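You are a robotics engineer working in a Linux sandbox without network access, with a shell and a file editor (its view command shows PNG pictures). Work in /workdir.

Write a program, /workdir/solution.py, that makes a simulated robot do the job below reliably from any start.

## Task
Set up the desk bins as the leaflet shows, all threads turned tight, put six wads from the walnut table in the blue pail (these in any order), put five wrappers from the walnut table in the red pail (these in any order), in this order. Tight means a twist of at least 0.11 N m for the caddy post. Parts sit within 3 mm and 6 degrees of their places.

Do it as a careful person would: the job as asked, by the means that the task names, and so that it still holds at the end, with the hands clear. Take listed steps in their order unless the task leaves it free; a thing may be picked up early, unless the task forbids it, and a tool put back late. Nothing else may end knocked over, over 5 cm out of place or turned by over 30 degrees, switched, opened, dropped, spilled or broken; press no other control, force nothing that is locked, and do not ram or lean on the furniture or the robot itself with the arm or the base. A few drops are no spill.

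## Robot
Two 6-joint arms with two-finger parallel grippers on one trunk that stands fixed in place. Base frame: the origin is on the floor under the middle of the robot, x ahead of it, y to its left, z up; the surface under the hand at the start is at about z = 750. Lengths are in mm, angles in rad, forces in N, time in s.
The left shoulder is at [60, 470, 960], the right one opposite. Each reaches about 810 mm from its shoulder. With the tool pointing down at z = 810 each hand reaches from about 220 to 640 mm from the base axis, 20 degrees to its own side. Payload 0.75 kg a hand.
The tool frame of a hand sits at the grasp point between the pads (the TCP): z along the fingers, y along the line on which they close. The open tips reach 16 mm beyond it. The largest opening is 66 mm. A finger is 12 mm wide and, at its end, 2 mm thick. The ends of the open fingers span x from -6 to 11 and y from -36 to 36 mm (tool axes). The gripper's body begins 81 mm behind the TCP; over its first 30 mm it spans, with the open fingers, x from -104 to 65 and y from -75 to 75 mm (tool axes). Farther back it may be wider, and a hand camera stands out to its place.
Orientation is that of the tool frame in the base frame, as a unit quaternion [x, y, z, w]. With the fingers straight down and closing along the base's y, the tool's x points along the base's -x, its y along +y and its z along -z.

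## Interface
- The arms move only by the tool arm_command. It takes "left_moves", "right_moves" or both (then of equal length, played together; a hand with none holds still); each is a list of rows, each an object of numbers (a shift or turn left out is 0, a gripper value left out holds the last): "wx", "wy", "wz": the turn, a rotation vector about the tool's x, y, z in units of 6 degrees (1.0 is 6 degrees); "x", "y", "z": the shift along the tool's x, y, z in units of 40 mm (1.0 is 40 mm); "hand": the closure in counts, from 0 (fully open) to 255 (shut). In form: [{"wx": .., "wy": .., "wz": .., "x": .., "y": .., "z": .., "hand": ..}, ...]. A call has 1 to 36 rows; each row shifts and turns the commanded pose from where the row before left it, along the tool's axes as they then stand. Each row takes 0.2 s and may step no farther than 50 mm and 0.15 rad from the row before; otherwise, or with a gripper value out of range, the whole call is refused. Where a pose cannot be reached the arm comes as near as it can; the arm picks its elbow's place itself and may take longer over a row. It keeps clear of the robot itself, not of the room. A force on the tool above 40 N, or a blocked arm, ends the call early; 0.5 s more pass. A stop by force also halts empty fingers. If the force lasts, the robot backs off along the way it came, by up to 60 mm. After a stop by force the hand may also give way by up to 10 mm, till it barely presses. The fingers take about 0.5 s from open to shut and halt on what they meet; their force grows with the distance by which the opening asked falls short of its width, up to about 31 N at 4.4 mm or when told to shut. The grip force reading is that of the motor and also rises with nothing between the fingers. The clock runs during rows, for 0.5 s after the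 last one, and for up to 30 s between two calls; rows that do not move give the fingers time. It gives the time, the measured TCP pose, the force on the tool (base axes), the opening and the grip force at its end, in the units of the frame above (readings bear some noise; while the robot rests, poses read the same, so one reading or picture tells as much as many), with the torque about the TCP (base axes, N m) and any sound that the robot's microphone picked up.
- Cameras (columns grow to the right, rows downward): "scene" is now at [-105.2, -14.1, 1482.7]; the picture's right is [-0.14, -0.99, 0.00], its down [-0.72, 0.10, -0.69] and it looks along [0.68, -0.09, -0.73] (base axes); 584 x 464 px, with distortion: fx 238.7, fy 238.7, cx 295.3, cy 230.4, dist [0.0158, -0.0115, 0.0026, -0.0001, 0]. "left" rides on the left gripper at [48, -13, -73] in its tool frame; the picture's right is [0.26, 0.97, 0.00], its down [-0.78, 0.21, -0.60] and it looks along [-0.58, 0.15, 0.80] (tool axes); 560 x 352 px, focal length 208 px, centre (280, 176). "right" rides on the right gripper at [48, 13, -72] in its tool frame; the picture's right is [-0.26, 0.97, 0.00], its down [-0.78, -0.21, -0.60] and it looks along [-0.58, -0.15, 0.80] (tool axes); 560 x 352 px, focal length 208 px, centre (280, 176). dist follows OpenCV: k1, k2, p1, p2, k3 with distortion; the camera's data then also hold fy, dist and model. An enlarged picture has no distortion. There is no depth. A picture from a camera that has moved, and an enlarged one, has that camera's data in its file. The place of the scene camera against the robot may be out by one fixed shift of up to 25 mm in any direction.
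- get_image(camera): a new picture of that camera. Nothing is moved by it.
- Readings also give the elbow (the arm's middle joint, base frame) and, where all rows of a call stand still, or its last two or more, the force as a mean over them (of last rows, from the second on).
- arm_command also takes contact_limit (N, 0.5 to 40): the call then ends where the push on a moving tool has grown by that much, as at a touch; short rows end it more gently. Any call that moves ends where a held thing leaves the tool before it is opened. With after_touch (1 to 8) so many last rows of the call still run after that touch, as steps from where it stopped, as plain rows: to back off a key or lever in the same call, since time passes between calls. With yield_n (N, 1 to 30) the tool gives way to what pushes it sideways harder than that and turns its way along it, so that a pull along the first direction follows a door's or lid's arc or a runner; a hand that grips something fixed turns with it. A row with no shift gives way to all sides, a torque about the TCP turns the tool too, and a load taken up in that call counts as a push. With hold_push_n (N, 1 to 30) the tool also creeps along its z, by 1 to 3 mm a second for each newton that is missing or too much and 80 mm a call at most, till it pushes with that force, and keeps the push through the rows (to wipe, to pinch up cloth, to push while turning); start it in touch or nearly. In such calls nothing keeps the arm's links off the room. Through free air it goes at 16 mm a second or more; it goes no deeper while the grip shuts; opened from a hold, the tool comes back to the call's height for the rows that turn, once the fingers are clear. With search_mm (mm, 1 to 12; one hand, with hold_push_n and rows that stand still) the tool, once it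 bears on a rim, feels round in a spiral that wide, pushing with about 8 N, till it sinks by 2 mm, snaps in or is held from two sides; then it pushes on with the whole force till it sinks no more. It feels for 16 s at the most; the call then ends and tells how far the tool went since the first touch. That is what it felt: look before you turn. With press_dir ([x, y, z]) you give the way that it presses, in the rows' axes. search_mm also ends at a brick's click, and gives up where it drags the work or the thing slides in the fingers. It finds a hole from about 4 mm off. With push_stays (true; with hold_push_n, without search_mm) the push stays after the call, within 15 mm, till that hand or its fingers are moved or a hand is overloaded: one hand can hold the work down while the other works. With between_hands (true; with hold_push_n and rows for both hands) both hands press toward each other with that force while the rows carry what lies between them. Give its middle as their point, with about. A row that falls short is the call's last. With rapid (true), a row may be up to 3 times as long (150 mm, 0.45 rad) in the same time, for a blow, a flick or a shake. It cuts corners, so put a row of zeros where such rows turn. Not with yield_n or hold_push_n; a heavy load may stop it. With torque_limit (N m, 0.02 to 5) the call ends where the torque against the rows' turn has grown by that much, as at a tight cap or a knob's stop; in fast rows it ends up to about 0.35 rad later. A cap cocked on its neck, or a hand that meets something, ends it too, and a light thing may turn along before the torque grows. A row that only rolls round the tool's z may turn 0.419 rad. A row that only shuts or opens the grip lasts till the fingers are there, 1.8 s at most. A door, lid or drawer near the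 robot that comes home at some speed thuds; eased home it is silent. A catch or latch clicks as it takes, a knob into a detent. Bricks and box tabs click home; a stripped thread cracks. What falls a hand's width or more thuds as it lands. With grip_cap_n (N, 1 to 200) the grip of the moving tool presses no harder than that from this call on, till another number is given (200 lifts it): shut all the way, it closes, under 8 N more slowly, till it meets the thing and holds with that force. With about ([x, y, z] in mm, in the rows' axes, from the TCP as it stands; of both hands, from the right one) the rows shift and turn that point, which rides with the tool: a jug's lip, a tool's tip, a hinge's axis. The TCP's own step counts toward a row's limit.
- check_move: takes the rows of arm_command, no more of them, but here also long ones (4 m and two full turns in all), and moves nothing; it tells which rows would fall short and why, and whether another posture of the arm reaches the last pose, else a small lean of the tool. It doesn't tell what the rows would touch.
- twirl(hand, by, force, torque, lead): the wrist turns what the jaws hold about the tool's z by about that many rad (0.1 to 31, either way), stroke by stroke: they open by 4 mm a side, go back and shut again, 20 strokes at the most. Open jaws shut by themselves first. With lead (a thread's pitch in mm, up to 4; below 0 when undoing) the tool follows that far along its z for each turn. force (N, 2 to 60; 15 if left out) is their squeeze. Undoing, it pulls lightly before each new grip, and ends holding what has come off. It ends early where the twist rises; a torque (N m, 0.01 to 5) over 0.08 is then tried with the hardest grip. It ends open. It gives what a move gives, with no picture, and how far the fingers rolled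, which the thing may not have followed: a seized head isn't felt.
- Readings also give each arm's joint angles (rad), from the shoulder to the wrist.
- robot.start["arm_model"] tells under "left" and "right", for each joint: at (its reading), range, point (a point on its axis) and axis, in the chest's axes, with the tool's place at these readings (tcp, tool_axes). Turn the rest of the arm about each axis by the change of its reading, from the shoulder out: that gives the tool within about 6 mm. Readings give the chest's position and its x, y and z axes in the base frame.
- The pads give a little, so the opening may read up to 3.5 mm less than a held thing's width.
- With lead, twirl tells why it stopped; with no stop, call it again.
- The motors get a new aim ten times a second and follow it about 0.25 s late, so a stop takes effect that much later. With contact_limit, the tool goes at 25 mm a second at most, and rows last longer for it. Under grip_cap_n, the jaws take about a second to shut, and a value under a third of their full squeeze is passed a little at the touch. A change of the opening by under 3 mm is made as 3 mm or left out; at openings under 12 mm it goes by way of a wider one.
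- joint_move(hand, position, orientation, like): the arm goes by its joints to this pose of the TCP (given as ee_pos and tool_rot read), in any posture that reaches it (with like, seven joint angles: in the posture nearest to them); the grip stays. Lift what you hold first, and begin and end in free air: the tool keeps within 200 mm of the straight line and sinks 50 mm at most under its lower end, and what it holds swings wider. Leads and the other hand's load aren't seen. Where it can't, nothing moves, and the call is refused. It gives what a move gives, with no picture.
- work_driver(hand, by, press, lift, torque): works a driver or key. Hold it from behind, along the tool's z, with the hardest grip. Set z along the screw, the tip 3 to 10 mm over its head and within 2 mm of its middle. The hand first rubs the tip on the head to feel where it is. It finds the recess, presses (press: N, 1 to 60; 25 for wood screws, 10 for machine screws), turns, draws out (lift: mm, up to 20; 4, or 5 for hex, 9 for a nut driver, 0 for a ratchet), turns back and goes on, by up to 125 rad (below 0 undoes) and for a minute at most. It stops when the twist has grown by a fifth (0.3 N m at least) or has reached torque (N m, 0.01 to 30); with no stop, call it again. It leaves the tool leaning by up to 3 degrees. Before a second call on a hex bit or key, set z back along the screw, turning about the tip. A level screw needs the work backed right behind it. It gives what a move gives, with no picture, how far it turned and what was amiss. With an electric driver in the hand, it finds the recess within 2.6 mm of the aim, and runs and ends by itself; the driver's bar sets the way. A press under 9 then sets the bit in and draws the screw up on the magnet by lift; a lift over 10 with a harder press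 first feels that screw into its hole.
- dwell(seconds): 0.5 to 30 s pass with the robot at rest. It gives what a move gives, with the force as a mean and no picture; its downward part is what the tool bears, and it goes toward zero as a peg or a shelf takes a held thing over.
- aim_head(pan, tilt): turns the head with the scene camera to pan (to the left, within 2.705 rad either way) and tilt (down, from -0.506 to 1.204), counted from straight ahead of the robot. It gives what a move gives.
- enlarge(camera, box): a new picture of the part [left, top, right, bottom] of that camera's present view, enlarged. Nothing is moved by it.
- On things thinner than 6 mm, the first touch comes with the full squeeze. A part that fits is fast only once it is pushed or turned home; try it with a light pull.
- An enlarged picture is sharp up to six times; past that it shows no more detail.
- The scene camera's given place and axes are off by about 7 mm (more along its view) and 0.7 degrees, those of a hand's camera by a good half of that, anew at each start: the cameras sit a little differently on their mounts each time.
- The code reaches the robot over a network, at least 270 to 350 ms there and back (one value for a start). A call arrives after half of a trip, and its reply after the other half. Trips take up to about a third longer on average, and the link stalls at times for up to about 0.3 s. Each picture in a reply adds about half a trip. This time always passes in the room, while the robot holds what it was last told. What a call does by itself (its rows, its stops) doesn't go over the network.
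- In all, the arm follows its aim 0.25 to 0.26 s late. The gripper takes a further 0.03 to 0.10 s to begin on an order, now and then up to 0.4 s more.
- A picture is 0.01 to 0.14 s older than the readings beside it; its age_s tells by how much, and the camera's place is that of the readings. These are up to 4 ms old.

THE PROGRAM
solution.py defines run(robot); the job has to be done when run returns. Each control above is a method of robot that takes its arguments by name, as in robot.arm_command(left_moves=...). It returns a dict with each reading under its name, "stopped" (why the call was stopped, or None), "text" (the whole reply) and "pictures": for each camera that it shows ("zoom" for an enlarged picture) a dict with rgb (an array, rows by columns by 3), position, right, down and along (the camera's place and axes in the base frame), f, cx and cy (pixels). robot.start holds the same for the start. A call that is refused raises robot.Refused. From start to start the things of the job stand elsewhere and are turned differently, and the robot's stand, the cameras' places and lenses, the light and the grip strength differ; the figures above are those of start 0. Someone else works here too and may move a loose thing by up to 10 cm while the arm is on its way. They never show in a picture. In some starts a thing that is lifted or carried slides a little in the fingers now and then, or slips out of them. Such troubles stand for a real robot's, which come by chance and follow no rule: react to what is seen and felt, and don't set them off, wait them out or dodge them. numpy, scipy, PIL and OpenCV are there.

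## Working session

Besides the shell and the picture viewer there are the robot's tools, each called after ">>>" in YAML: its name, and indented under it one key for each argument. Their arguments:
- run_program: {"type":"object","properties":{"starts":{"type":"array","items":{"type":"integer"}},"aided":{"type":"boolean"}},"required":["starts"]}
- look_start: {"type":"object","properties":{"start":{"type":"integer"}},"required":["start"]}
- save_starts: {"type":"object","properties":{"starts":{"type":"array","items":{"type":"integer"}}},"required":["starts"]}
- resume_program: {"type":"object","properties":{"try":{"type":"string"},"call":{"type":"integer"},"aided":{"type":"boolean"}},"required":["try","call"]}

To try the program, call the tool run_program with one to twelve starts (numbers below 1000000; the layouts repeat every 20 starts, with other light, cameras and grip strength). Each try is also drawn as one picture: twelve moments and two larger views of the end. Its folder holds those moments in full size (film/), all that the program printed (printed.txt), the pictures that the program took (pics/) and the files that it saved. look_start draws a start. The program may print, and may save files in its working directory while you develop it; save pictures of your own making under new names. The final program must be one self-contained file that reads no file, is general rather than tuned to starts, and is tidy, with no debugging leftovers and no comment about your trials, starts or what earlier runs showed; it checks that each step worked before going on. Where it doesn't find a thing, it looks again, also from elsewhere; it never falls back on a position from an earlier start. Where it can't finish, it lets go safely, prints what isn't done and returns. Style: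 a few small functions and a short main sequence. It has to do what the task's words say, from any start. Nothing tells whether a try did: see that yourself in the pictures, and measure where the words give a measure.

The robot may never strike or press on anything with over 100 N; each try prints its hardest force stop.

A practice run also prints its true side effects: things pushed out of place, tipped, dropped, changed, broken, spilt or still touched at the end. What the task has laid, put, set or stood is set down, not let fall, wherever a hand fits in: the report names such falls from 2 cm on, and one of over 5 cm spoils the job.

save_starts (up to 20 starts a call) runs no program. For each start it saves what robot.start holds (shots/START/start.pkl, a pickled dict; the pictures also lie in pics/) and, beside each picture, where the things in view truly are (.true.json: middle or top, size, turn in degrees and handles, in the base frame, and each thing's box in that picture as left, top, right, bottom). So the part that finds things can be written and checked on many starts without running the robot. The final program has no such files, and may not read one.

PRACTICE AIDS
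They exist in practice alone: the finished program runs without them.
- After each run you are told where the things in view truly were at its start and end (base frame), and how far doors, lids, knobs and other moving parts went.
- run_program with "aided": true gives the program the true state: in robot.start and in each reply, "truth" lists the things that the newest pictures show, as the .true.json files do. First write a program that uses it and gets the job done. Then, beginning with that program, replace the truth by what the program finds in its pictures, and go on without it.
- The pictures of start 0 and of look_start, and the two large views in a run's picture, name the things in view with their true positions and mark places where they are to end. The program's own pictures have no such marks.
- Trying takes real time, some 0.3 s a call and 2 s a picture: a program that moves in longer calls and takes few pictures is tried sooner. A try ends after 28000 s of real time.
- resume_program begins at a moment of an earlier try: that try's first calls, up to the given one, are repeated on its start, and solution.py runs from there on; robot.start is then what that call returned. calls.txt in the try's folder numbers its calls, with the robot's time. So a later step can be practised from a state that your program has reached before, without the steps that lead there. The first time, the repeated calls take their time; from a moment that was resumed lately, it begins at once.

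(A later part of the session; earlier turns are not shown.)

```bash
cd /workdir && cat src/70_handling.py
```

```text
# ---------------------------------------------------------------- taking and setting down

STAND_OFF, HEADROOM = 65.0, 40.0  # room for the hand to draw back where it takes a thing, and where it puts it
IN_HAND = np.array([4, 4, 4, 0.006, 0.006, 0.006])
SWIVELS = np.array([0, -12, 12, -25, 25]) * DEG
LEANS = np.arange(-60, 61, 10) * DEG
ALL_ROUND = np.arange(0, 360, 15) * DEG


@dataclass(eq=False)
class Grips:
    """Poses of the tool in a part's frame, the opening to come with, the widths that mean a hold, and each pose's cost."""
    poses: np.ndarray
    opening: float
    widths: tuple
    costs: np.ndarray = 0.0
    sweep: bool = False
    margin: float = 3.0

    def __post_init__(self):
        self.costs = self.costs + 1.5 * np.arccos(np.clip(-self.poses[:, 2, 2], -1, 1)) ** 2

    def upright(self):
        return Grips(self.poses[self.poses[:, 2, 2] < -0.99], self.opening, self.widths)


def from_above(places, leans=LEANS):
    """Tool poses at these places that close along their y, either way round, and lean about it."""
    return (np.reshape(places, (-1, 1, 1, 4, 4)) @ DOWN @ spin(Z, np.array([[0], [np.pi]])) @ spin(Y, leans)).reshape(-1, 4, 4)


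def all_round(radius, z, slope=0.0):
    return spin(Z, ALL_ROUND) @ slide(0, radius, z) @ spin(X, -slope)


def resting(poses, opening, height):
    """The tool poses, raised till the lower fingertip is at this height."""
    tips = apply(poses, block((-3.5, 8), (-opening / 2 - 2, opening / 2 + 2), (16,)))
    return slide(z=height - tips[..., 2].min(1)) @ poses


def litter_grips(turns):
    turn, offset = block(turns, (-5, 0, 5)).T
    poses = resting(from_above(slide(offset) @ spin(Z, turn)), 66, 2.5)
    return Grips(poses, 66, (12, 58), np.repeat(0.8 * turn ** 2 + abs(offset) / 30, 2 * len(LEANS)), sweep=True)


def sign_grips(side):
    """By an upper corner, with the hand leaning far out to that side and its camera low."""
    poses = slide(25 * side, 0, 41) @ spin(Z, np.pi * (side > 0)) @ DOWN @ spin(Y, np.array([-52, -56, -60]) * DEG)
    return Grips(poses, 13, (1.5, 7), np.array([1, 0, 0]), margin=0)


GRIPS = {'pail': Grips(from_above(all_round(56.2, 113, 4.4 * DEG), LEANS[1:-1]), 30, (0.3, 9)),
         'ring': Grips(resting(from_above(all_round(57.6, 0)), 0, 2), 34, (5, 16)),
         'knob': Grips(from_above(all_round(0, 24)[:12], LEANS[1:-1]), 62, (33, 43)),
         'post': Grips(from_above(all_round(0, 92)[:12], LEANS[2:-2]), 46, (17, 25)),
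         'sign': sign_grips(1),
         'wad': litter_grips(np.arange(-90, 76, 15) * DEG),
         'wrapper': litter_grips(np.arange(-30, 31, 10) * DEG)}


def grips_of(part):
    return BY_ONE_WALL if part is CADDY else GRIPS[part.name.split()[-1]]


def merits(bench, arm, part, place, grips, wanted, room=HEADROOM):
    """How well each wanted grip serves with the part at this place; minus infinity where it does not."""
    merit = np.full(len(grips.poses), -np.inf)
    rows = np.flatnonzero(wanted)
    angles = arm.angles_for(place @ grips.poses[rows, None] @ slide(z=[0, -25, -room]))
    free = leeway(angles).min(1) * (np.ptp(angles, axis=1).max(1) < 1)
    rows, angles, free = rows[free > 0.02], angles[free > 0.02], free[free > 0.02]
    gaps = bench.room({part: place}).clearance(arm, angles, grips.opening, enough=12).reshape(-1, 3).min(1)
    merit[rows] = np.where(gaps > grips.margin, gaps / 12 + 2 * np.minimum(free, 0.3), -np.inf)
    return merit


def choose(bench, part, grips, arms, places=None, start=None):
    """The best arm, grip and place for taking the part from where it is, or from start, to one of the places; or None."""
    options = []
    for arm in arms:
        merit = merits(bench, arm, part, bench.poses[part] if start is None else start, grips, np.ones(len(grips.poses)), STAND_OFF)
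        merit += bench.chance.normal(0, 0.15 * min(bench.failures, 3), len(merit)) - grips.costs
        best = np.isfinite(merit) & (merit >= np.sort(merit)[-min(len(merit), 400 // len([0] if places is None else places) + 20)])
        for place in [None] if places is None else places:
            total = merit if place is None else merit + merits(bench, arm, part, place, grips, best)
            options.append((total.max(), arm, grips.poses[total.argmax()], place))
    merit, *choice = max(options, key=lambda option: option[0])
    return choice if np.isfinite(merit) else None


def choose_along(bench, part, grips, track):
    """The best arm and grip for leading the part along a track of poses; or None."""
    options = []
    for arm in bench.arms:
        jumps = abs(np.diff(arm.angles_for(track[:, None] @ grips.poses), axis=0)).max((0, 2))
        merit = np.where(jumps < 0.6, bench.chance.normal(0, 0.15 * min(bench.failures, 3), len(jumps)) - grips.costs, -np.inf)
        for place in track:
            merit += 2 * merits(bench, arm, part, place, grips, np.isfinite(merit), STAND_OFF) / len(track)
        options.append((merit.max(), arm, grips.poses[merit.argmax()]))
    merit, *choice = max(options, key=lambda option: option[0])
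    return choice if np.isfinite(merit) else None


def examine(bench, arm, part):
    """Measures a part with the hand's camera; tells whether it was where it had been thought to be."""
    guess = bench.poses[part]
    if part.name in ('wad', 'wrapper'):
        view = arm.look(apply(guess, circle(70, 10)))
        found = TableMap(view, guess[0, 3] + np.array([-75, 75]), guess[1, 3] + np.array([-75, 75]), bench.kit()).litter()
        pose = min((pose for name, pose in found if name == part.name), key=lambda pose: distance(pose, guess), default=None)
        if pose is None:
            bench.decoys.append(guess)
        else:
            pose = on_table(*pose[:2, 3], yaw_of(guess) + (part.name == 'wrapper') * wrap(2 * (yaw_of(pose) - yaw_of(guess))) / 2)
    else:
        view, shape = arm.look(apply(guess, part.corners * [1.2, 1.2, 1])), bench.shape(part)
        if part in SIGNS:  # the hand's camera sees it edge on, and tells only how far ahead it is
            pose = match(bench.look(apply(guess, circle(60, 20))), shape, guess)
            pose = pose if pose is None else fit([(view, shape)], pose, AHEAD, (6, 3, 1.5))[0]
        else:
            pose = match(view, shape, guess)
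    if pose is None:
        if part is not CADDY:
            del bench.poses[part]
        raise Trouble(f'the {part.name} is no longer where it was')
    bench.poses[part] = pose
    return distance(pose, guess) < 15 and abs(wrap(yaw_of(pose) - yaw_of(guess))) < 20 * DEG


def sweep_up(arm):
    """Shuts the fingers gently with their tips on the table, to catch a thing that is widest at its foot."""
    for _ in range(3):
        if arm.force[Z] < 4.5:
            arm.go(slide(z=-1.5) @ arm.pose, 4)
    arm.grip(0, grip_cap_n=12)
    arm.relax()


def close_in(bench, arm, part, grips, grip):
    """Brings the open fingers round the part and shuts them; gives False if it has moved and must be thought over."""
    park(bench, but=arm)
    arm.grip(66)
    travel(bench, arm, arm.angles_for(bench.poses[part] @ grip @ slide(z=-STAND_OFF)))
    if not examine(bench, arm, part):
        return False
    tool = bench.poses[part] @ grip
    arm.grip(grips.opening)
    arm.go(tool @ slide(z=-28))
    arm.settle(tool @ slide(z=-28), 3.5 if grips.sweep else 1.5)
    arm.go(tool, 8, contact_limit=10)
    if np.linalg.norm(change_between(arm.pose, tool)[:3]) > (13 if grips.sweep else 7):
        arm.go(tool @ slide(z=-STAND_OFF))
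        raise Trouble(f'the fingers met something on their way to the {part.name}')
    if grips.sweep:
        sweep_up(arm)
    arm.load, arm.load_pose = part, inverse(arm.pose) @ bench.poses.pop(part)
    arm.grip(0, grip_cap_n=20 if grips.sweep else 200)
    if not grips.widths[0] < arm.opening < grips.widths[1]:
        release(bench, arm, grips.opening)
        raise Trouble(f'the fingers missed the {part.name}')
    return True


def take(bench, arm, part, grips, grip):
    if not close_in(bench, arm, part, grips, grip):
        return False
    start = arm.pose
    stopped = arm.go(slide(z=15) @ start, 6)
    if stopped or arm.opening < grips.widths[0]:
        if stopped:
            arm.go(start, 6, contact_limit=8)
        release(bench, arm, grips.opening)
        raise Trouble(f'the {part.name} did not come up')
    if part.sunk:
        arm.go(slide(z=part.sunk + 15) @ start, 10)
    return True


def between(start, end, count=12):
    return np.array([nudged(start, share * change_between(start, end)) for share in np.linspace(0, 1, count)])


def lead_to(bench, part, grips, goal):
    """Slides the part to the goal without lifting it; gives False if no grip serves all the way."""
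    choice = choose_along(bench, part, grips, between(bench.poses[part], goal))
    if choice and close_in(bench, choice[0], part, grips, choice[1]):
        arm = choice[0]
        arm.follow(arm.angles_for(between(arm.pose @ arm.load_pose, goal) @ inverse(arm.load_pose)), 12)
        release(bench, arm, grips.opening)
        bench.poses[part] = goal
    return bool(choice)


def release(bench, arm, opening):
    """Lets go of the load where it is and backs out."""
    arm.relax()
    bench.poses[arm.load], arm.load = arm.pose @ arm.load_pose, None
    arm.back_out(opening)


def locate_load(bench, arm, sunk=0.0):
    """Measures how the part lies in the hand, with the hand's camera and the scene camera together."""
    part, guess = replace(arm.load, sunk=sunk), arm.pose @ arm.load_pose
    corners = apply(guess, part.corners * 1.2)
    if arm.load is KNOB:  # the hand hides it from the scene camera, and its gloss washes out its colour
        sights = [(arm.look(corners), replace(part, pieces=[replace(piece, colour='any') for piece in part.pieces]))]
    else:
        sights = [(arm.look(corners), part), (bench.look(corners), part)]
    pose, share = fit(sights, guess, IN_HAND, (4, 3, 2, 1.2))
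    for swivel in SWIVELS if share < 0.8 else ():
        other, better = fit(sights, arm.pose @ spin(Y, swivel) @ arm.load_pose, FREE, (12, 8, 4, 2, 1.2))
        if better > share + 0.1:
            pose, share = other, better - 0.08
    if share < 0.4:
        raise Trouble(f'the {part.name} is not seen in the hand')
    arm.load_pose = inverse(arm.pose) @ pose


def holding(arm, place, above=0.0):
    """The tool's pose that has the load so far above a place."""
    return slide(z=above) @ place @ inverse(arm.load_pose)


def set_down(bench, arm, place):
    opening = grips_of(arm.load).opening
    travel(bench, arm, arm.angles_for(holding(arm, place, 22)))
    if arm.load in LOOSE:
        locate_load(bench, arm)
        arm.go(holding(arm, place, 12))
    arm.go(holding(arm, place, -1.5 if arm.load in LOOSE else 7), 8, contact_limit=8)
    release(bench, arm, opening)


def free_spots(bench, part, near, keep_out=None):
    """Bare places on the table for the part, the nearest to a point first."""
    spots = bench.map.bare_spots(min(part.radius + 12, 70))
    points = np.insert(spots, 2, TABLE + 10, axis=1)[:, None]
    spots = spots[bench.room({part: None}).gaps(points, 120, 0)[:, 0] > part.radius + 22]
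    spots = spots[(spots[:, 0] > PLATFORM_X + part.radius + 25) & (spots[:, 0] < 700)]
    if keep_out is not None:
        spots = spots[depth_in(keep_out, spots) < -part.radius]
    return spots[np.argsort(np.linalg.norm(spots - near, axis=1))]


def shift_to(bench, part, spots, suits):
    """Moves the part to the first of the spots where it can be put so that it suits; gives False if there is none."""
    start, grips, refused = bench.poses[part], grips_of(part), []
    arms = [arm for arm in bench.arms if choose(bench, part, grips, [arm])]
    for spot in spots if arms else ():
        if len(refused) < 25 and all(np.linalg.norm(spot - other) > 35 for other in refused):
            places = [place for place in on_table(*spot, yaw_of(start) + ALL_ROUND[::3]) if suits(place)]
            choice = choose(bench, part, grips, arms, places) if places else None
            if choice:
                arm, grip, place = choice
                if take(bench, arm, part, grips, grip):
                    set_down(bench, arm, place)
                return True
            refused.append(spot)
    return False


def in_easy_reach(arm, spots, farthest=540):
    away = np.linalg.norm(spots - arm.shoulder[:2, 3], axis=1)
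    return (away > 270) & (away < farthest)


def pick_for(bench, part, grips, arm, places=None):
    """Takes the part with a grip that serves for one of the places, setting it down on the way if need be."""
    for _ in range(5):
        if arm.load is part:
            return
        if part not in bench.poses:
            raise Trouble(f'the {part.name} is not to be seen')
        choice = choose(bench, part, grips, [arm], places)
        if choice:
            take(bench, arm, part, grips, choice[1])
            continue
        for farthest in () if part.sunk else (540, 600, 660, 700):
            spots = free_spots(bench, part, bench.poses[part][:2, 3])
            if shift_to(bench, part, spots[in_easy_reach(arm, spots, farthest)], lambda place: choose(bench, part, grips, [arm], places, place)):
                break
        else:
            raise Trouble(f'there is no way to take the {part.name}')
    raise Trouble(f'the {part.name} could not be taken')


def best_place(bench, arm, places):
    """The place that is best to reach with the load as it is held."""
    grip = Grips(inverse(arm.load_pose)[None], grips_of(arm.load).opening, ())
    return max(places, key=lambda place: max(merits(bench, arm, arm.load, place, grip, [True])[0], -9)
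               - 0.2 * abs(arm.angles_for(holding(arm, place)) - arm.angles).max())


def hand_over(bench, giver, taker, grips, meeting, place):
    """The taker takes the giver's load in the air, with a grip that serves for the place."""
    part = giver.load
    travel(bench, giver, giver.angles_for(holding(giver, meeting)))
    locate_load(bench, giver)
    giver.settle(holding(giver, meeting), 1.5)
    bench.poses[part] = giver.pose @ giver.load_pose
    choice = choose(bench, part, grips, [taker], place[None])
    if not (choice and close_in(bench, taker, part, grips, choice[1])):
        raise Trouble(f'the {part.name} cannot be handed over')
    release(bench, giver, grips.opening)
    del bench.poses[part]
```

```bash
cd /workdir && cat src/80_steps.py src/85_litter.py src/90_main.py
```

```text
# ---------------------------------------------------------------- the leaflet's steps

SEARCH = [(0, 0), (2, 0), (-2, 0), (0, 2), (0, -2), (2.5, 2.5), (-2.5, -2.5), (2.5, -2.5), (-2.5, 2.5)]
STROKE = 2.85
PAIL_IN_WELL = replace(GRIPS['pail'].upright(), widths=(0.3, 16))
TIGHT = 0.5  # N m


def seat(bench, part):
    return bench.poses[CADDY] @ SEATS[part]


def any_way_round(place):
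    return place @ spin(Z, ALL_ROUND[::2])


def height_above(arm, place):
    return (arm.pose @ arm.load_pose - place)[2, 3]


def check_caddy(bench, arm):
    """Looks where the caddy is, past the loaded hand; gives how it has moved."""
    caddy, shape = bench.poses[CADDY], bench.shape(CADDY)
    views = arm.look(apply(caddy, shape.corners)), bench.look(apply(caddy, shape.corners))
    for view in views:
        view.hidden |= cv2.dilate(view.silhouette(arm.load, arm.pose @ arm.load_pose), disc(7))
    seen, share = fit([(view, shape) for view in views], caddy, ON_TABLE)
    if share < 0.45:
        raise Trouble('the caddy is no longer where it was')
    bench.place_caddy(seen)
    return seen @ inverse(caddy)


def line_up(bench, arm, place, above):
    """Holds the load square, so far above its place on the caddy; gives that place as it is now seen."""
    park(bench)
    aside = 0.15 * (place - seat(bench, POST))[:2, 3]
    travel(bench, arm, arm.angles_for(holding(arm, slide(*aside) @ place, above + 10)))
    locate_load(bench, arm)
    place = check_caddy(bench, arm) @ place
    arm.go(holding(arm, place, above))
    arm.settle(holding(arm, place, above))
    return place


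def push_down(arm, place, above, force):
    """Lowers the load to so far above its place and then bears on it; gives how high it has stayed."""
    arm.go(holding(arm, place, above), 4)
    arm.follow([arm.angles_for(holding(arm, place, above))], 5, push=force)
    return height_above(arm, place)


def put_in(bench, arm, place, mouth, force=3, depth=8):
    """Brings the load past the mouth of its seat, which is so far above its place; it tries round about if it bears on the rim.

    Gives the place where it has gone in.
    """
    place = line_up(bench, arm, place, mouth + 6)
    for shift in SEARCH:
        aim = slide(*shift) @ place
        arm.go(holding(arm, aim, mouth + 4), 6)
        if push_down(arm, aim, mouth - depth, force) < mouth - depth + 3.5:
            return aim
        arm.go(holding(arm, aim, mouth + 6), 6)
    raise Trouble(f'the {arm.load.name} does not go into its place')


def hook_in(bench, arm, place, mouth, tip):
    """Puts one side of the load in first, tipped so far toward the hand; then draws it against the seat's wall and levels it."""
    to_hand = unit(inverse(arm.load_pose)[:3, 3] * [1, 1, 0])
    tipped = nudged(slide(z=arm.load.radius * abs(tip)), np.r_[0, 0, 0, tip * np.cross([0, 0, 1], to_hand)])
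    entry, drawn = slide(*-0.11 * arm.load.radius * to_hand) @ tipped, slide(*0.07 * arm.load.radius * to_hand)
    place = put_in(bench, arm, place @ entry, mouth, 2, 6) @ inverse(entry)
    arm.go(holding(arm, place @ drawn @ tipped, mouth - 6), 3)
    arm.go(holding(arm, place @ drawn, mouth - 6), 3)
    return place


def snap_home(arm, tool):
    """Bears down from this pose ever harder; tells whether a snap was heard."""
    for force in (12, 18, 24, 30, 35):
        if arm.snapped or arm.follow([arm.angles_for(tool)], 5, push=force):
            break
    arm.relax()
    return arm.snapped


def let_go(bench, arm):
    """Lets go of the load and looks whether it has stayed in its seat."""
    part = arm.load
    release(bench, arm, grips_of(part).opening)
    bench.mounted.add(part)
    park(bench)
    bench.survey()
    pose = match(bench.look(apply(seat(bench, part), part.corners)), bench.shape(part), seat(bench, part))
    if pose is None or distance(pose, seat(bench, part)) > 6:
        bench.mounted.remove(part)
        raise Trouble(f'the {part.name} has not stayed in its seat')


def stand_in(bench, arm, places, mouth, tip=0):
    """Puts the load in its seat, straight or tipped, and lets go once it is seen to be down."""
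    place = best_place(bench, arm, places)
    place = hook_in(bench, arm, place, mouth, tip) if tip else put_in(bench, arm, place, mouth)
    push_down(arm, place, 1, 0)
    locate_load(bench, arm, hidden_foot(arm.load))
    if height_above(arm, place) + arm.load.radius * tilt_of(arm.pose @ arm.load_pose) > 9:
        arm.go(holding(arm, place, mouth + 16), 6)
        raise Trouble(f'the {arm.load.name} does not go all the way down')
    let_go(bench, arm)


def shift_grip(arm):
    arm.grip(36)
    arm.roll(-STROKE, 0.4)
    arm.grip(0)


def holds_twist(arm, twist):
    """Turns on in small steps while it bears down, so that the caddy stays; tells whether the twist rises that far."""
    arm.go(slide(z=-1) @ arm.pose, 4, push=8)
    twists = []
    while len(twists) < 30 and not (len(twists) > 2 and min(twists[-2:]) > twist):
        arm.roll(arm.aim[5] + 0.04, 0.04)
        twists.append(arm.twist)
    arm.relax()
    return min(twists[-2:]) > twist


def screw_tight(arm):
    """Turns the load clockwise, stroke by stroke, till the twist is well above that of the wrist's own friction."""
    friction = []
    for _ in range(20):
        if not arm.roll(STROKE, 0.3, torque_limit=0.06):
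            friction.append(arm.twist)
        else:
            if arm.angles[5] > STROKE - 1.3:
                shift_grip(arm)
            if holds_twist(arm, np.median(friction or 0.1) + TIGHT):
                return
        if arm.angles[5] > STROKE - 0.5:
            shift_grip(arm)
    raise Trouble('the post does not come tight')


def arm_to_mount(bench, part):
    """The arm that holds the part, or is nearer to its seat, or to the part itself where that hardly differs."""
    return min(bench.arms, key=lambda arm: -1 if arm.load is part else distance(arm.shoulder, seat(bench, part))
               + 0.15 * distance(arm.shoulder, bench.poses.get(part, seat(bench, part))))


def mount_post(bench):
    arm = bench.right
    pick_for(bench, POST, GRIPS['post'].upright(), arm, any_way_round(seat(bench, POST)))
    places = seat(bench, POST) @ spin(Z, np.arange(0, 360, 5) * DEG)
    put_in(bench, arm, places[abs(arm.angles_for(holding(arm, places))[:, 5] + STROKE - 0.2).argmin()], 14)
    screw_tight(arm)
    let_go(bench, arm)


def mount_knob(bench):
    arm, places = arm_to_mount(bench, KNOB), any_way_round(seat(bench, KNOB))
    pick_for(bench, KNOB, GRIPS['knob'], arm, places)
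    arm.snapped = False
    place = put_in(bench, arm, best_place(bench, arm, places), 11, 6)
    if not snap_home(arm, holding(arm, place)):
        arm.go(holding(arm, place, 25), 6)
        raise Trouble('the knob does not snap home')
    let_go(bench, arm)


def sight_owl(bench, pail):
    """Measures a pail's pose with its yaw; an owl that does not show is taken to be on the far side."""
    view = bench.look(apply(bench.poses[pail], pail.corners))
    pose, share = fit([(view, bench.shape(pail))], bench.poses[pail], ON_TABLE)
    if share < 0.5:
        raise Trouble(f'the {pail.name} is no longer where it was')
    owl = find_owl(view, pose)
    bench.poses[pail] = pose @ spin(Z, np.pi / 2 - yaw_of(pose)) if owl is None else owl
    return owl is not None


def mount_pail(bench, pail):
    arm, grips, places = arm_to_mount(bench, pail), GRIPS['pail'], any_way_round(seat(bench, pail))
    if pail in bench.poses and sight_owl(bench, pail) and choose(bench, pail, grips, [arm], places[:1]):
        places = places[:1]
    pick_for(bench, pail, grips, arm, places)
    stand_in(bench, arm, places, WELL_TOP - PLATE)


def face_front(bench, pail, slack):
    """Turns the pail in its well till its owl looks to the front."""
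    for _ in range(8):
        park(bench)
        seen = sight_owl(bench, pail)
        turn = wrap(yaw_of(seat(bench, pail)) - yaw_of(bench.poses[pail])) if seen else 120 * DEG
        if abs(turn) < slack:
            return
        slack = 2.5 * DEG
        for share in (1, 0.5):
            if lead_to(bench, pail, PAIL_IN_WELL, bench.poses[pail] @ spin(Z, share * turn)):
                break
    raise Trouble(f"the {pail.name}'s owl does not come to the front")


def owls_to_front(bench, slack):
    for pail in (BLUE_PAIL, RED_PAIL):
        face_front(bench, pail, slack)


def lay_ring(bench, ring):
    arm, places = arm_to_mount(bench, ring), any_way_round(seat(bench, ring))
    pick_for(bench, ring, GRIPS['ring'], arm, places)
    stand_in(bench, arm, places, 12, -8 * DEG)


def press_ring(bench, ring):
    """The open fingers go into the ring as a cone, so that they push it straight down."""
    arm = arm_to_mount(bench, ring)
    tools = seat(bench, ring) @ from_above(all_round(0, -3)[:12], np.zeros(1))
    angles = arm.angles_for(tools)
    gaps = bench.room(dict.fromkeys((ring, BLUE_PAIL, RED_PAIL))).clearance(arm, angles, 66, enough=15)
    tool = tools[np.argmax(gaps / 15 + np.minimum(leeway(angles), 0.3) - 0.05 * abs(angles[:, 5] - arm.angles[5]))]
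    arm.grip(66)
    travel(bench, arm, arm.angles_for(tool @ slide(z=-45)))
    examine(bench, arm, ring)
    tool = bench.poses[ring] @ inverse(seat(bench, ring)) @ tool
    arm.snapped = False
    arm.go(tool, 6)
    snapped = snap_home(arm, tool)
    arm.grip(45)
    arm.go(tool @ slide(z=-50))
    if not snapped:
        raise Trouble(f'the {ring.name} does not snap home')


def mount_sign(bench, sign):
    """The right hand takes it from the rack; the left one puts the blue sign in, as only it has room there."""
    arm, place = bench.left if sign is BLUE_SIGN else bench.right, seat(bench, sign)
    meeting = seat(bench, POST) @ slide(0, -70, 205)
    if arm.load is not sign:
        pick_for(bench, sign, GRIPS['sign'], bench.right, (meeting if arm is bench.left else place)[None])
    if arm.load is not sign:
        hand_over(bench, bench.right, arm, sign_grips(-1), meeting, place)
    stand_in(bench, arm, [place], SLOT_TOP - PLATE, 8 * DEG)


# ---------------------------------------------------------------- the litter

DEPTHS = np.arange(-45, 46, 5)
LOOKOUTS = on_table(*np.transpose([(520, 0), (340, 290), (340, -290), (600, 280), (600, -280), (360, 540), (360, -540), (620, 540), (620, -540)]))


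def way_into(bench, arm, pail, opening):
    """The tool's pose in the middle of the pail's mouth, and how deep it can go from there with this opening."""
    mouth = seat(bench, pail) @ slide(z=124)
    lean, roll = block(np.arange(0, 41, 8) * DEG, ALL_ROUND).T
    tools = slide(*mouth[:3, 3]) @ spin(Z, arm.bearing(mouth)) @ DOWN @ spin(Y, -lean) @ spin(Z, roll)
    angles = arm.angles_for(tools[:, None] @ slide(z=DEPTHS))
    gaps = bench.room().clearance(arm, angles, opening, load_points(arm), 8).reshape(len(tools), -1)
    steps = ((leeway(angles) > 0.05) & (gaps > 6)).cumprod(1).sum(1)
    best = np.argmax(steps - 0.5 * abs(angles[:, 0, 5] - arm.angles[5]))
    if DEPTHS[steps[best] - 1] < -15 or not steps[best]:
        raise Trouble(f'the {arm.side} hand does not reach into the {pail.name}')
    return tools[best], DEPTHS[steps[best] - 1]


def put_in_pail(bench, arm, pail):
    """Lowers the load into the pail as far as the fingers have room, and lets go."""
    opening = min(arm.opening + 10, 66)
    mouth, depth = way_into(bench, arm, pail, opening)
    park(bench)
    travel(bench, arm, arm.angles_for(mouth @ slide(z=DEPTHS[0])))
    mouth = check_caddy(bench, arm) @ mouth
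    arm.go(mouth @ slide(z=depth), 10)
    if arm.opening < grips_of(arm.load).widths[0]:
        raise Trouble(f'a {arm.load.name} has slipped out')
    arm.grip(opening)
    arm.load = None
    arm.go(mouth @ slide(z=-35))
    arm.grip(66)


def look_down_on(bench, place):
    """Seeks litter round a place with the nearer hand's camera."""
    arm = min(bench.arms, key=lambda arm: distance(arm.shoulder, place))
    angles = views_onto(bench, arm, place, 35 * DEG, (300, 380), 40)
    if len(angles):
        park(bench, but=arm)
        travel(bench, arm, angles[distance(arm.true_frames(angles)[-1] @ arm.mount, place).argmin()])
        view, span = arm.look(apply(place, circle(170, 0))), np.array([-190, 190])
        bench.note_litter(TableMap(view, place[0, 3] + span, place[1, 3] + span, bench.kit(), whole_table=True))


def easiest_piece(bench, name, arms):
    """The nearest piece of this kind that the first of the arms can take, or else the second; with the arm and the grip."""
    for arm in arms:
        for piece in sorted(bench.litter(name), key=lambda piece: distance(bench.poses[piece], arm.shoulder)):
            choice = choose(bench, piece, GRIPS[name], [arm])
            if choice:
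                return piece, *choice[:2]
    return None


def take_litter(bench, name, arms):
    """Takes a piece of this kind; where none is known, it looks again, and then with the hands' cameras."""
    if not bench.litter(name):
        park(bench)
        bench.survey()
    for lookout in (*LOOKOUTS, None):
        choice = easiest_piece(bench, name, arms)
        if choice:
            piece, arm, grip = choice
            return take(bench, arm, piece, GRIPS[name], grip)
        if lookout is not None:
            look_down_on(bench, lookout)
    raise Trouble(f'no further {name} is to be had')


def bin_piece(bench, name, pail):
    arms = bench.arms if pail is BLUE_PAIL else bench.arms[::-1]
    for _ in range(4):
        for arm in arms:
            if arm.load:
                return put_in_pail(bench, arm, pail)
        take_litter(bench, name, arms)
    raise Trouble(f'the {name} could not be taken')


# ---------------------------------------------------------------- the job

def recover(bench):
    """Feels what the hands still hold, takes the empty ones aside and looks at the table anew."""
    for arm in bench.arms:
        if arm.load and arm.grip(0) < grips_of(arm.load).widths[0]:
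            arm.load = None
    park(bench)
    bench.survey()


def attempt(bench, step, *arguments):
    for tries_left in range(7, -1, -1):
        try:
            return step(bench, *arguments)
        except Trouble:
            bench.failures += 1
            recover(bench)
            if not tries_left:
                raise


def refine_calibration(bench):
    for arm in bench.arms:
        calibrate(bench, arm, 5, 40)


STEPS = (('look round', get_ready),
         ('bring the caddy within reach', fetch_caddy),
         ('calibrate the arms', refine_calibration),
         ('screw the post tight', mount_post),
         ('snap the knob on', mount_knob),
         ('put the blue pail in', mount_pail, BLUE_PAIL),
         ('put the red pail in', mount_pail, RED_PAIL),
         ('turn the owls to the front', owls_to_front, 2.5 * DEG),
         ('lay the yellow ring on', lay_ring, YELLOW_RING),
         ('snap the yellow ring home', press_ring, YELLOW_RING),
         ('lay the green ring on', lay_ring, GREEN_RING),
         ('snap the green ring home', press_ring, GREEN_RING),
         ('check the owls', owls_to_front, 3.5 * DEG),
         ('put the red sign in', mount_sign, RED_SIGN),
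         ('put the blue sign in', mount_sign, BLUE_SIGN),
         ('check the owls again', owls_to_front, 4 * DEG),
         *((f'put wad {k + 1} in the blue pail', bin_piece, 'wad', BLUE_PAIL) for k in range(6)),
         *((f'put wrapper {k + 1} in the red pail', bin_piece, 'wrapper', RED_PAIL) for k in range(5)))


def run(robot):
    bench = Bench(robot)
    for number, (_, step, *arguments) in enumerate(STEPS):
        try:
            attempt(bench, step, *arguments)
        except Trouble as trouble:
            print(f'Stopped, as {trouble}. Not done:', '; '.join(name for name, *_ in STEPS[number:]))
            break
    park(bench)
```

```bash
cd /workdir && cat dev/build.py dev/whole.py dev/ed.py dev/rs.sh dev/tr.sh dev/pic.py; ls dev runs | head -150
```

```text
#!/usr/bin/env python3
# build.py [experiment.py [runs/NNN_startS/stateK.pkl]]
import sys,glob,base64,zlib,re
s=''.join(open(f).read() for f in sorted(glob.glob('/workdir/src/*.py')))
if len(sys.argv)>1:
    r='None'
    if len(sys.argv)>2:
        r=repr((int(re.findall(r'state(\d+)',sys.argv[2])[0]),base64.b64encode(zlib.compress(open(sys.argv[2],'rb').read())).decode()))
    s+=open('/workdir/dev/tail.py').read()+f'RESUME={r}\n'+open(sys.argv[1]).read()
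open('/workdir/solution.py','w').write(s.rstrip()+'\n');compile(s,'s','exec')
def run(robot):
  try:
    b=begin(robot);steps(b,FIRST);park(b);b.look(apply(b.poses[CADDY],b.shape(CADDY).corners));say('DONE')
  except SystemExit: pass
FIRST=0
def sub(f,a,b,n=1):
    import glob
    p,=glob.glob('/workdir/src/'+f+'*');s=open(p).read();assert s.count(a)>=1,(f,a);assert n!=1 or s.count(a)==1,('many',f,a);open(p,'w').write(s.replace(a,b))
#!/bin/bash
# rs.sh RUN STATE FIRST [LAST]
sed "s/^FIRST=0/FIRST=$3/; s/steps(b,FIRST)/steps(b,FIRST,${4:-99})/" dev/whole.py > /tmp/x.py; python3 dev/build.py /tmp/x.py runs/$1/state$2.pkl
#!/bin/bash
# tr.sh RUN FROM TO [brief]
awk -F'[][]' -v a=$2 -v b=$3 '$2>=a && $2<=b' /workdir/runs/$1/trace.txt | grep -v "> examine\|= close_in\|= shift_to\|> release\|\]    joint" | if [ -n "$4" ]; then grep -v "settle" | awk '!/arm_c/ || /stopped|out of|sound|click/'; else cat; fi | sed 's/ \+/ /g; s/; the commanded pose.*//' | cut -c1-${W:-210}
#!/usr/bin/env python3
# pic.py RUN:CALL ... [cols]  -> /tmp/m.png of the enlarged pictures (or fit overlays with f prefix) of these calls
import sys,glob,cv2,numpy as np,os
ims=[];cols=3;W=int(os.environ.get('W',480))
for a in sys.argv[1:]:
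    if ':' not in a: cols=int(a);continue
    run,cs=a.split(':')
    for c in cs.split(','):
        if c[0]=='f':
            L=[cv2.imread(f) for f in sorted(glob.glob(f'/workdir/runs/{run}/fit{int(c[1:]):04d}_*.jpg'))]
        else:
            calls=[int(l.split()[0]) for l in open(f'/workdir/runs/{run}/calls.txt') if 'enlarge' in l]
            P=sorted(glob.glob(f'/workdir/runs/{run}/pics/*_zoom.png'),key=lambda f:int(os.path.basename(f).split('_')[0]))
            calls=calls[len(calls)-len(P):]
            L=[(255*(cv2.imread(P[calls.index(int(c))])/255.)**.75).astype(np.uint8)]
        for im in L:
            im=cv2.resize(im,(W,int(W*im.shape[0]/im.shape[1])),interpolation=cv2.INTER_AREA);cv2.putText(im,c,(4,16),0,.55,(0,255,0),2);ims.append(im)
h=max(i.shape[0] for i in ims);cols=min(cols,len(ims));M=np.zeros((-(-len(ims)//cols)*h,cols*W,3),np.uint8)
for k,i in enumerate(ims): M[k//cols*h:k//cols*h+i.shape[0],k%cols*W:k%cols*W+W]=i
if os.path.exists('/tmp/m.png'): os.remove('/tmp/m.png')
cv2.imwrite('/tmp/m.png',M)
dev:
an1.py
an2.py
an3.py
an4.py
base.py
build.py
cal_005_start13.pkl
cal_005_start9.pkl
cams009.pkl
e1.py
e2.py
e3.py
e4.py
e5.py
e6.py
ed.py
fitcaddy.py
fitfinger.py
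kin.py
layouts.pkl
lib.py
lit.pkl
m1.py
m2.py
mklay.py
mklit.py
mksight.py
mock.py
mont.py
off.py
pic.py
rs.sh
sight005.pkl
sight023.pkl
t1.py
t10.py
t11.py
t12.py
t13.py
t14.py
t15.py
t2.py
t3.py
t4.py
t5.py
t6.py
t7.py
t8.py
t9.py
tail.py
tlit.py
tr.sh
vt.py
whole.py
x1.py
x2.py
x3.py
xlit.py

runs:
001_start0
003_start0
004_start0
005_start13
005_start9
006_start13
007_start0
008_start0
009_start20
009_start21
009_start22
009_start23
009_start24
009_start25
009_start26
009_start27
009_start28
009_start29
009_start30
009_start31
010_start0
010_start7
011_start0
011_start7
012_start0
012_start7
013_start0
013_start4
014_start0
014_start4
015_start0
015_start4
016_start0
016_start4
017_start4
018_start4
019_start4
020_start4
021_start4
022_start0
022_start4
023_start0
023_start2
023_start4
024_start0
025_start0
026_start0
027_start0
028_start1
028_start3
029_start3
030_start3
031_start3
032_start3
033_start3
034_start3
035_start3
036_start3
037_start3
038_start3
039_start3
040_start3
041_start3
042_start3
043_start3
044_start3
045_start3
046_start3
047_start3
048_start3
049_start32
049_start33
049_start34
049_start35
050_start34
051_start34
052_start36
052_start37
052_start38
052_start39
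053_start36
053_start37
053_start38
053_start39
054_start36
054_start37
054_start38
054_start39
055_start36
```

```bash
cd /workdir && cat dev/tail.py; cat dev/off.py; cat runs/055_start37/printed.txt | cut -c1-220 | tail -60
```

```text
# ================================================================ development hooks
import pickle, base64, zlib, time, traceback, functools
np.set_printoptions(suppress=True, linewidth=200, precision=1)
NAMES={'bin caddy':CADDY,'blue pail':BLUE_PAIL,'red pail':RED_PAIL,'caddy post':POST,'carrying knob':KNOB,'yellow pail ring':YELLOW_RING,'green pail ring':GREEN_RING,'blue sign':BLUE_SIGN,'red sign':RED_SIGN,'rack':RACK}
LOGF=open('trace.txt','w')
class Spy:
    def __init__(s,robot,n=0): s.r=robot;s.start=robot.start;s.Refused=robot.Refused;s.n=n;s.last=robot.start;s.truth=None
    def __getattr__(s,name):
        f=getattr(s.r,name)
        def call(**k):
            s.n+=1
            r=f(**k);s.last=r
            if r.get('truth') and r.get('pictures'): s.truth=r['truth']
            if name not in('enlarge','get_image','check_move'):
                side=k.get('hand') or ('left' if 'left_moves' in k else 'right');rows=k.get(side+'_moves',[])
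                o={a:b for a,b in k.items() if a not in('left_moves','right_moves','hand','position','orientation')}
                extra=[l for l in r['text'].split('\n') if not l.startswith(('stops so far','left joints','right joints','left_','right_','time_s','chest','head','truth'))]
                log(f"   {name[:5]} {side[0]} n={len(rows)} {o or ''} p={np.array(r[side+'_ee_pos'])} F={np.array(r[side+'_contact_force'])} w={r[side+'_grip_width']} T={r[side+'_wrist_torque'][2]} t={r['time_s']}",*[e[:260] for e in extra])
            return r
        return call
SPY=None
def log(*a): print(f'[{SPY.n}]',*a,file=LOGF,flush=True)
def say(*a): log('##',*a);print(f'[{SPY.n}]',*a)
def show(x):
    if isinstance(x,Part): return x.name
    if isinstance(x,Arm): return x.side
    if isinstance(x,np.ndarray) and x.shape==(4,4): return f"<{x[:3,3]} y{yaw_of(x)/DEG:.1f} t{min(tilt_of(x),np.pi-tilt_of(x))/DEG:.1f}>"
    if isinstance(x,np.ndarray): return str(x) if x.size<8 else f'a{x.shape}'
    if isinstance(x,(tuple,list)): return '('+','.join(show(y) for y in x[:4])+')'
    if isinstance(x,(float,np.floating)): return f'{x:.2f}'
    if isinstance(x,(int,str,bool,np.bool_)) or x is None: return str(x)
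    return '.'
def traced(f,enter=False):
    @functools.wraps(f)
    def g(*a,**k):
        if enter: log('>',f.__name__,*[show(x) for x in a if not isinstance(x,Bench)])
        t=time.process_time()
        try: r=f(*a,**k)
        except Trouble as e:
            log('!',f.__name__,e);raise
        if not enter or r is not None: log('=',f.__name__,*[show(x) for x in a if not isinstance(x,Bench)],'->',show(r),f'{time.process_time()-t:.1f}s')
        return r
    return g
_fit=fit
DUMP=[p.name for p in (*LOOSE,CADDY)]
def fit(sights,guess,*a,**k):
    pose,share=_fit(sights,guess,*a,**k)
    if isinstance(sights[0][1],Part):
        if sights[0][0].rgb.shape[1]<900:
            log('  fit',sights[0][1].name,show(pose),'d',change_between(guess,pose)/[1,1,1,DEG,DEG,DEG],f'share {share:.2f}')
            if DUMP and sights[0][1].name in DUMP: pickle.dump(([(v.pose,v.f,v.centre,cv2.imencode('.png',v.hidden)[1]) for v,_ in sights],guess,a,k),open(f'fit{SPY.n:04d}.pkl','wb'))
            for j,(v,part) in enumerate(sights):
                im=(255*(np.clip(v.rgb[:,:,::-1],0,255)/255.)**.7).astype(np.uint8);im[v.hidden>0]//=2
                for c,P,n in outline(v,part,pose):
                    for u in v.project(apply(pose,P)):
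                        if np.all(abs(u)<3000): cv2.circle(im,tuple(int(round(q*16)) for q in u),9,(255,255,255),-1,cv2.LINE_AA,4)
                cv2.imwrite(f'fit{SPY.n:04d}_{j}.jpg',im)
    return pose,share
_settle=Arm.settle
def settle(self,pose,*a,**k):
    n=SPY.n;d0=change_between(pose,self.pose)/[1,1,1,DEG,DEG,DEG];r=_settle(self,pose,*a,**k)
    log('  settle',d0,'->',change_between(pose,self.pose)/[1,1,1,DEG,DEG,DEG],SPY.n-n);return r
Arm.settle=settle
class Pk(pickle.Pickler):
    def persistent_id(s,o):
        if isinstance(o,Part): return next((('n',k) for k,v in NAMES.items() if v is o),('s',o.name,id(o)))
        if isinstance(o,Spy): return ('r',)
class Up(pickle.Unpickler):
    made={}
    def persistent_load(s,i):
        return NAMES[i[1]] if i[0]=='n' else SPY if i[0]=='r' else s.made.setdefault(i,scrap(i[1]))
def checkpoint(b,tag):
    v=lambda w:dict(f=w.f,cx=w.centre[0]+.5,cy=w.centre[1]+.5,shape=w.rgb.shape,pose=w.pose)
    d={k:x for k,x in vars(b).items() if k not in('left','right','arms','wide','map')}
    d['wide']=v(b.wide);d['arms']=[dict(vars(a),wide=v(a.wide)) for a in b.arms]
    with open(f'state{SPY.n}.pkl','wb') as f: Pk(f).dump(d)
    log('checkpoint',tag,SPY.n)
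def restore(blob):
    import io
    d=Up(io.BytesIO(zlib.decompress(base64.b64decode(blob)))).load()
    v=lambda w:View(dict(w,rgb=np.zeros(w['shape'],np.uint8)),w['pose'])
    b=Bench.__new__(Bench);arms=[]
    for x in d.pop('arms'):
        a=Arm.__new__(Arm);a.snapped=False;vars(a).update(x);a.wide=v(a.wide);a.read(SPY.start);arms.append(a)
    vars(b).update(d);b.wide=v(b.wide);b.left,b.right=b.arms=tuple(arms);b.map=None
    if not any(a.load for a in arms) and all(abs(a.home-a.angles).max()<.06 for a in arms): b.survey()
    return b
def begin(robot):
    global SPY
    SPY=Spy(robot,RESUME[0] if RESUME else 0)
    for n in TRACE:
        if n in globals(): globals()[n]=traced(globals()[n],True)
    return restore(RESUME[1]) if RESUME else Bench(SPY)
TRACE='hook_in lead_to sight_owl push_down put_in screw_tight holds_twist calibrate close_in set_down release shift_to pick_for fetch_caddy clear_lane drag_once hand_over examine snap_home put_in_pail way_into take_litter recover look_down_on'.split()

def steps(b,first,last=99):
    for name,f,*a in STEPS[first:last]:
        log('STEP',name);guarded(b,attempt,f,*a);checkpoint(b,name)
_attempt=attempt
def attempt(b,f,*a):
    @functools.wraps(f)
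    def g(b,*a):
        try: return f(b,*a)
        except Trouble as e:
            say('trouble',f.__name__,*map(show,a),':',e);checkpoint(b,'trouble');raise
    return _attempt(b,g,*a)
def guarded(b,f,*a):
    try: return f(b,*a)
    except Exception as e:
        say('FAILED',f.__name__,repr(e) if isinstance(e,Trouble) else traceback.format_exc()[-900:]);checkpoint(b,'failed');raise SystemExit
exec(open('/workdir/dev/mksight.py').read().split("if __name__")[0])
np.set_printoptions(precision=2)
def state(run,n): return Up(open(f'runs/{run}/state{n}.pkl','rb')).load()
def refit_inputs(run,n,P=None):
    V,guess,a,k=pickle.load(open(f'runs/{run}/fit{n:04d}.pkl','rb'));P=P or pics(run);views=[]
    for pose,f,c,h in V:
        j=max((q for q in P if q<=n and abs(P[q]['f']-f)<1e-6 and abs(P[q]['cx']-.5-c[0])<1e-6));v=View(P[j],pose);v.hidden=cv2.imdecode(h,0);views.append(v)
    return views,guess,a,k
def bench_at(run,n):
    d=state(run,n);b=Bench.__new__(Bench);arms=[]
    for x in d.pop('arms'):
        a=Arm.__new__(Arm);vars(a).update(x);arms.append(a)
    vars(b).update(d);b.left,b.right=b.arms=tuple(arms);return b
def hand_view(arm,pic,opening=66):
    arm.opening=opening;arm.angles=joint_angles(inverse(arm.shoulder)@camera_pose(pic)@inverse(arm.given_mount))
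    return arm.hide(View(pic,arm.pose@nudged(arm.mount,arm.error[11:])))
def overview_at(run,n,b,P=None):
    P=P or pics(run);return View(stitch([P[n],P[n+1],P[n+2]]),b.wide['pose'])
[502] trouble mount_knob : the knob does not go into its place
[523] trouble mount_knob : the knob does not snap home
[543] trouble mount_knob : the knob does not snap home
[720] trouble lay_ring yellow ring : the yellow ring does not go all the way down
[725] trouble lay_ring yellow ring : the left arm has no clear way
[730] trouble lay_ring yellow ring : the left arm has no clear way
[735] trouble lay_ring yellow ring : the left arm has no clear way
[740] trouble lay_ring yellow ring : the left arm has no clear way
[745] trouble lay_ring yellow ring : the left arm has no clear way
[750] trouble lay_ring yellow ring : the left arm has no clear way
[755] trouble lay_ring yellow ring : the left arm has no clear way
[760] FAILED attempt Trouble('the left arm has no clear way')
```

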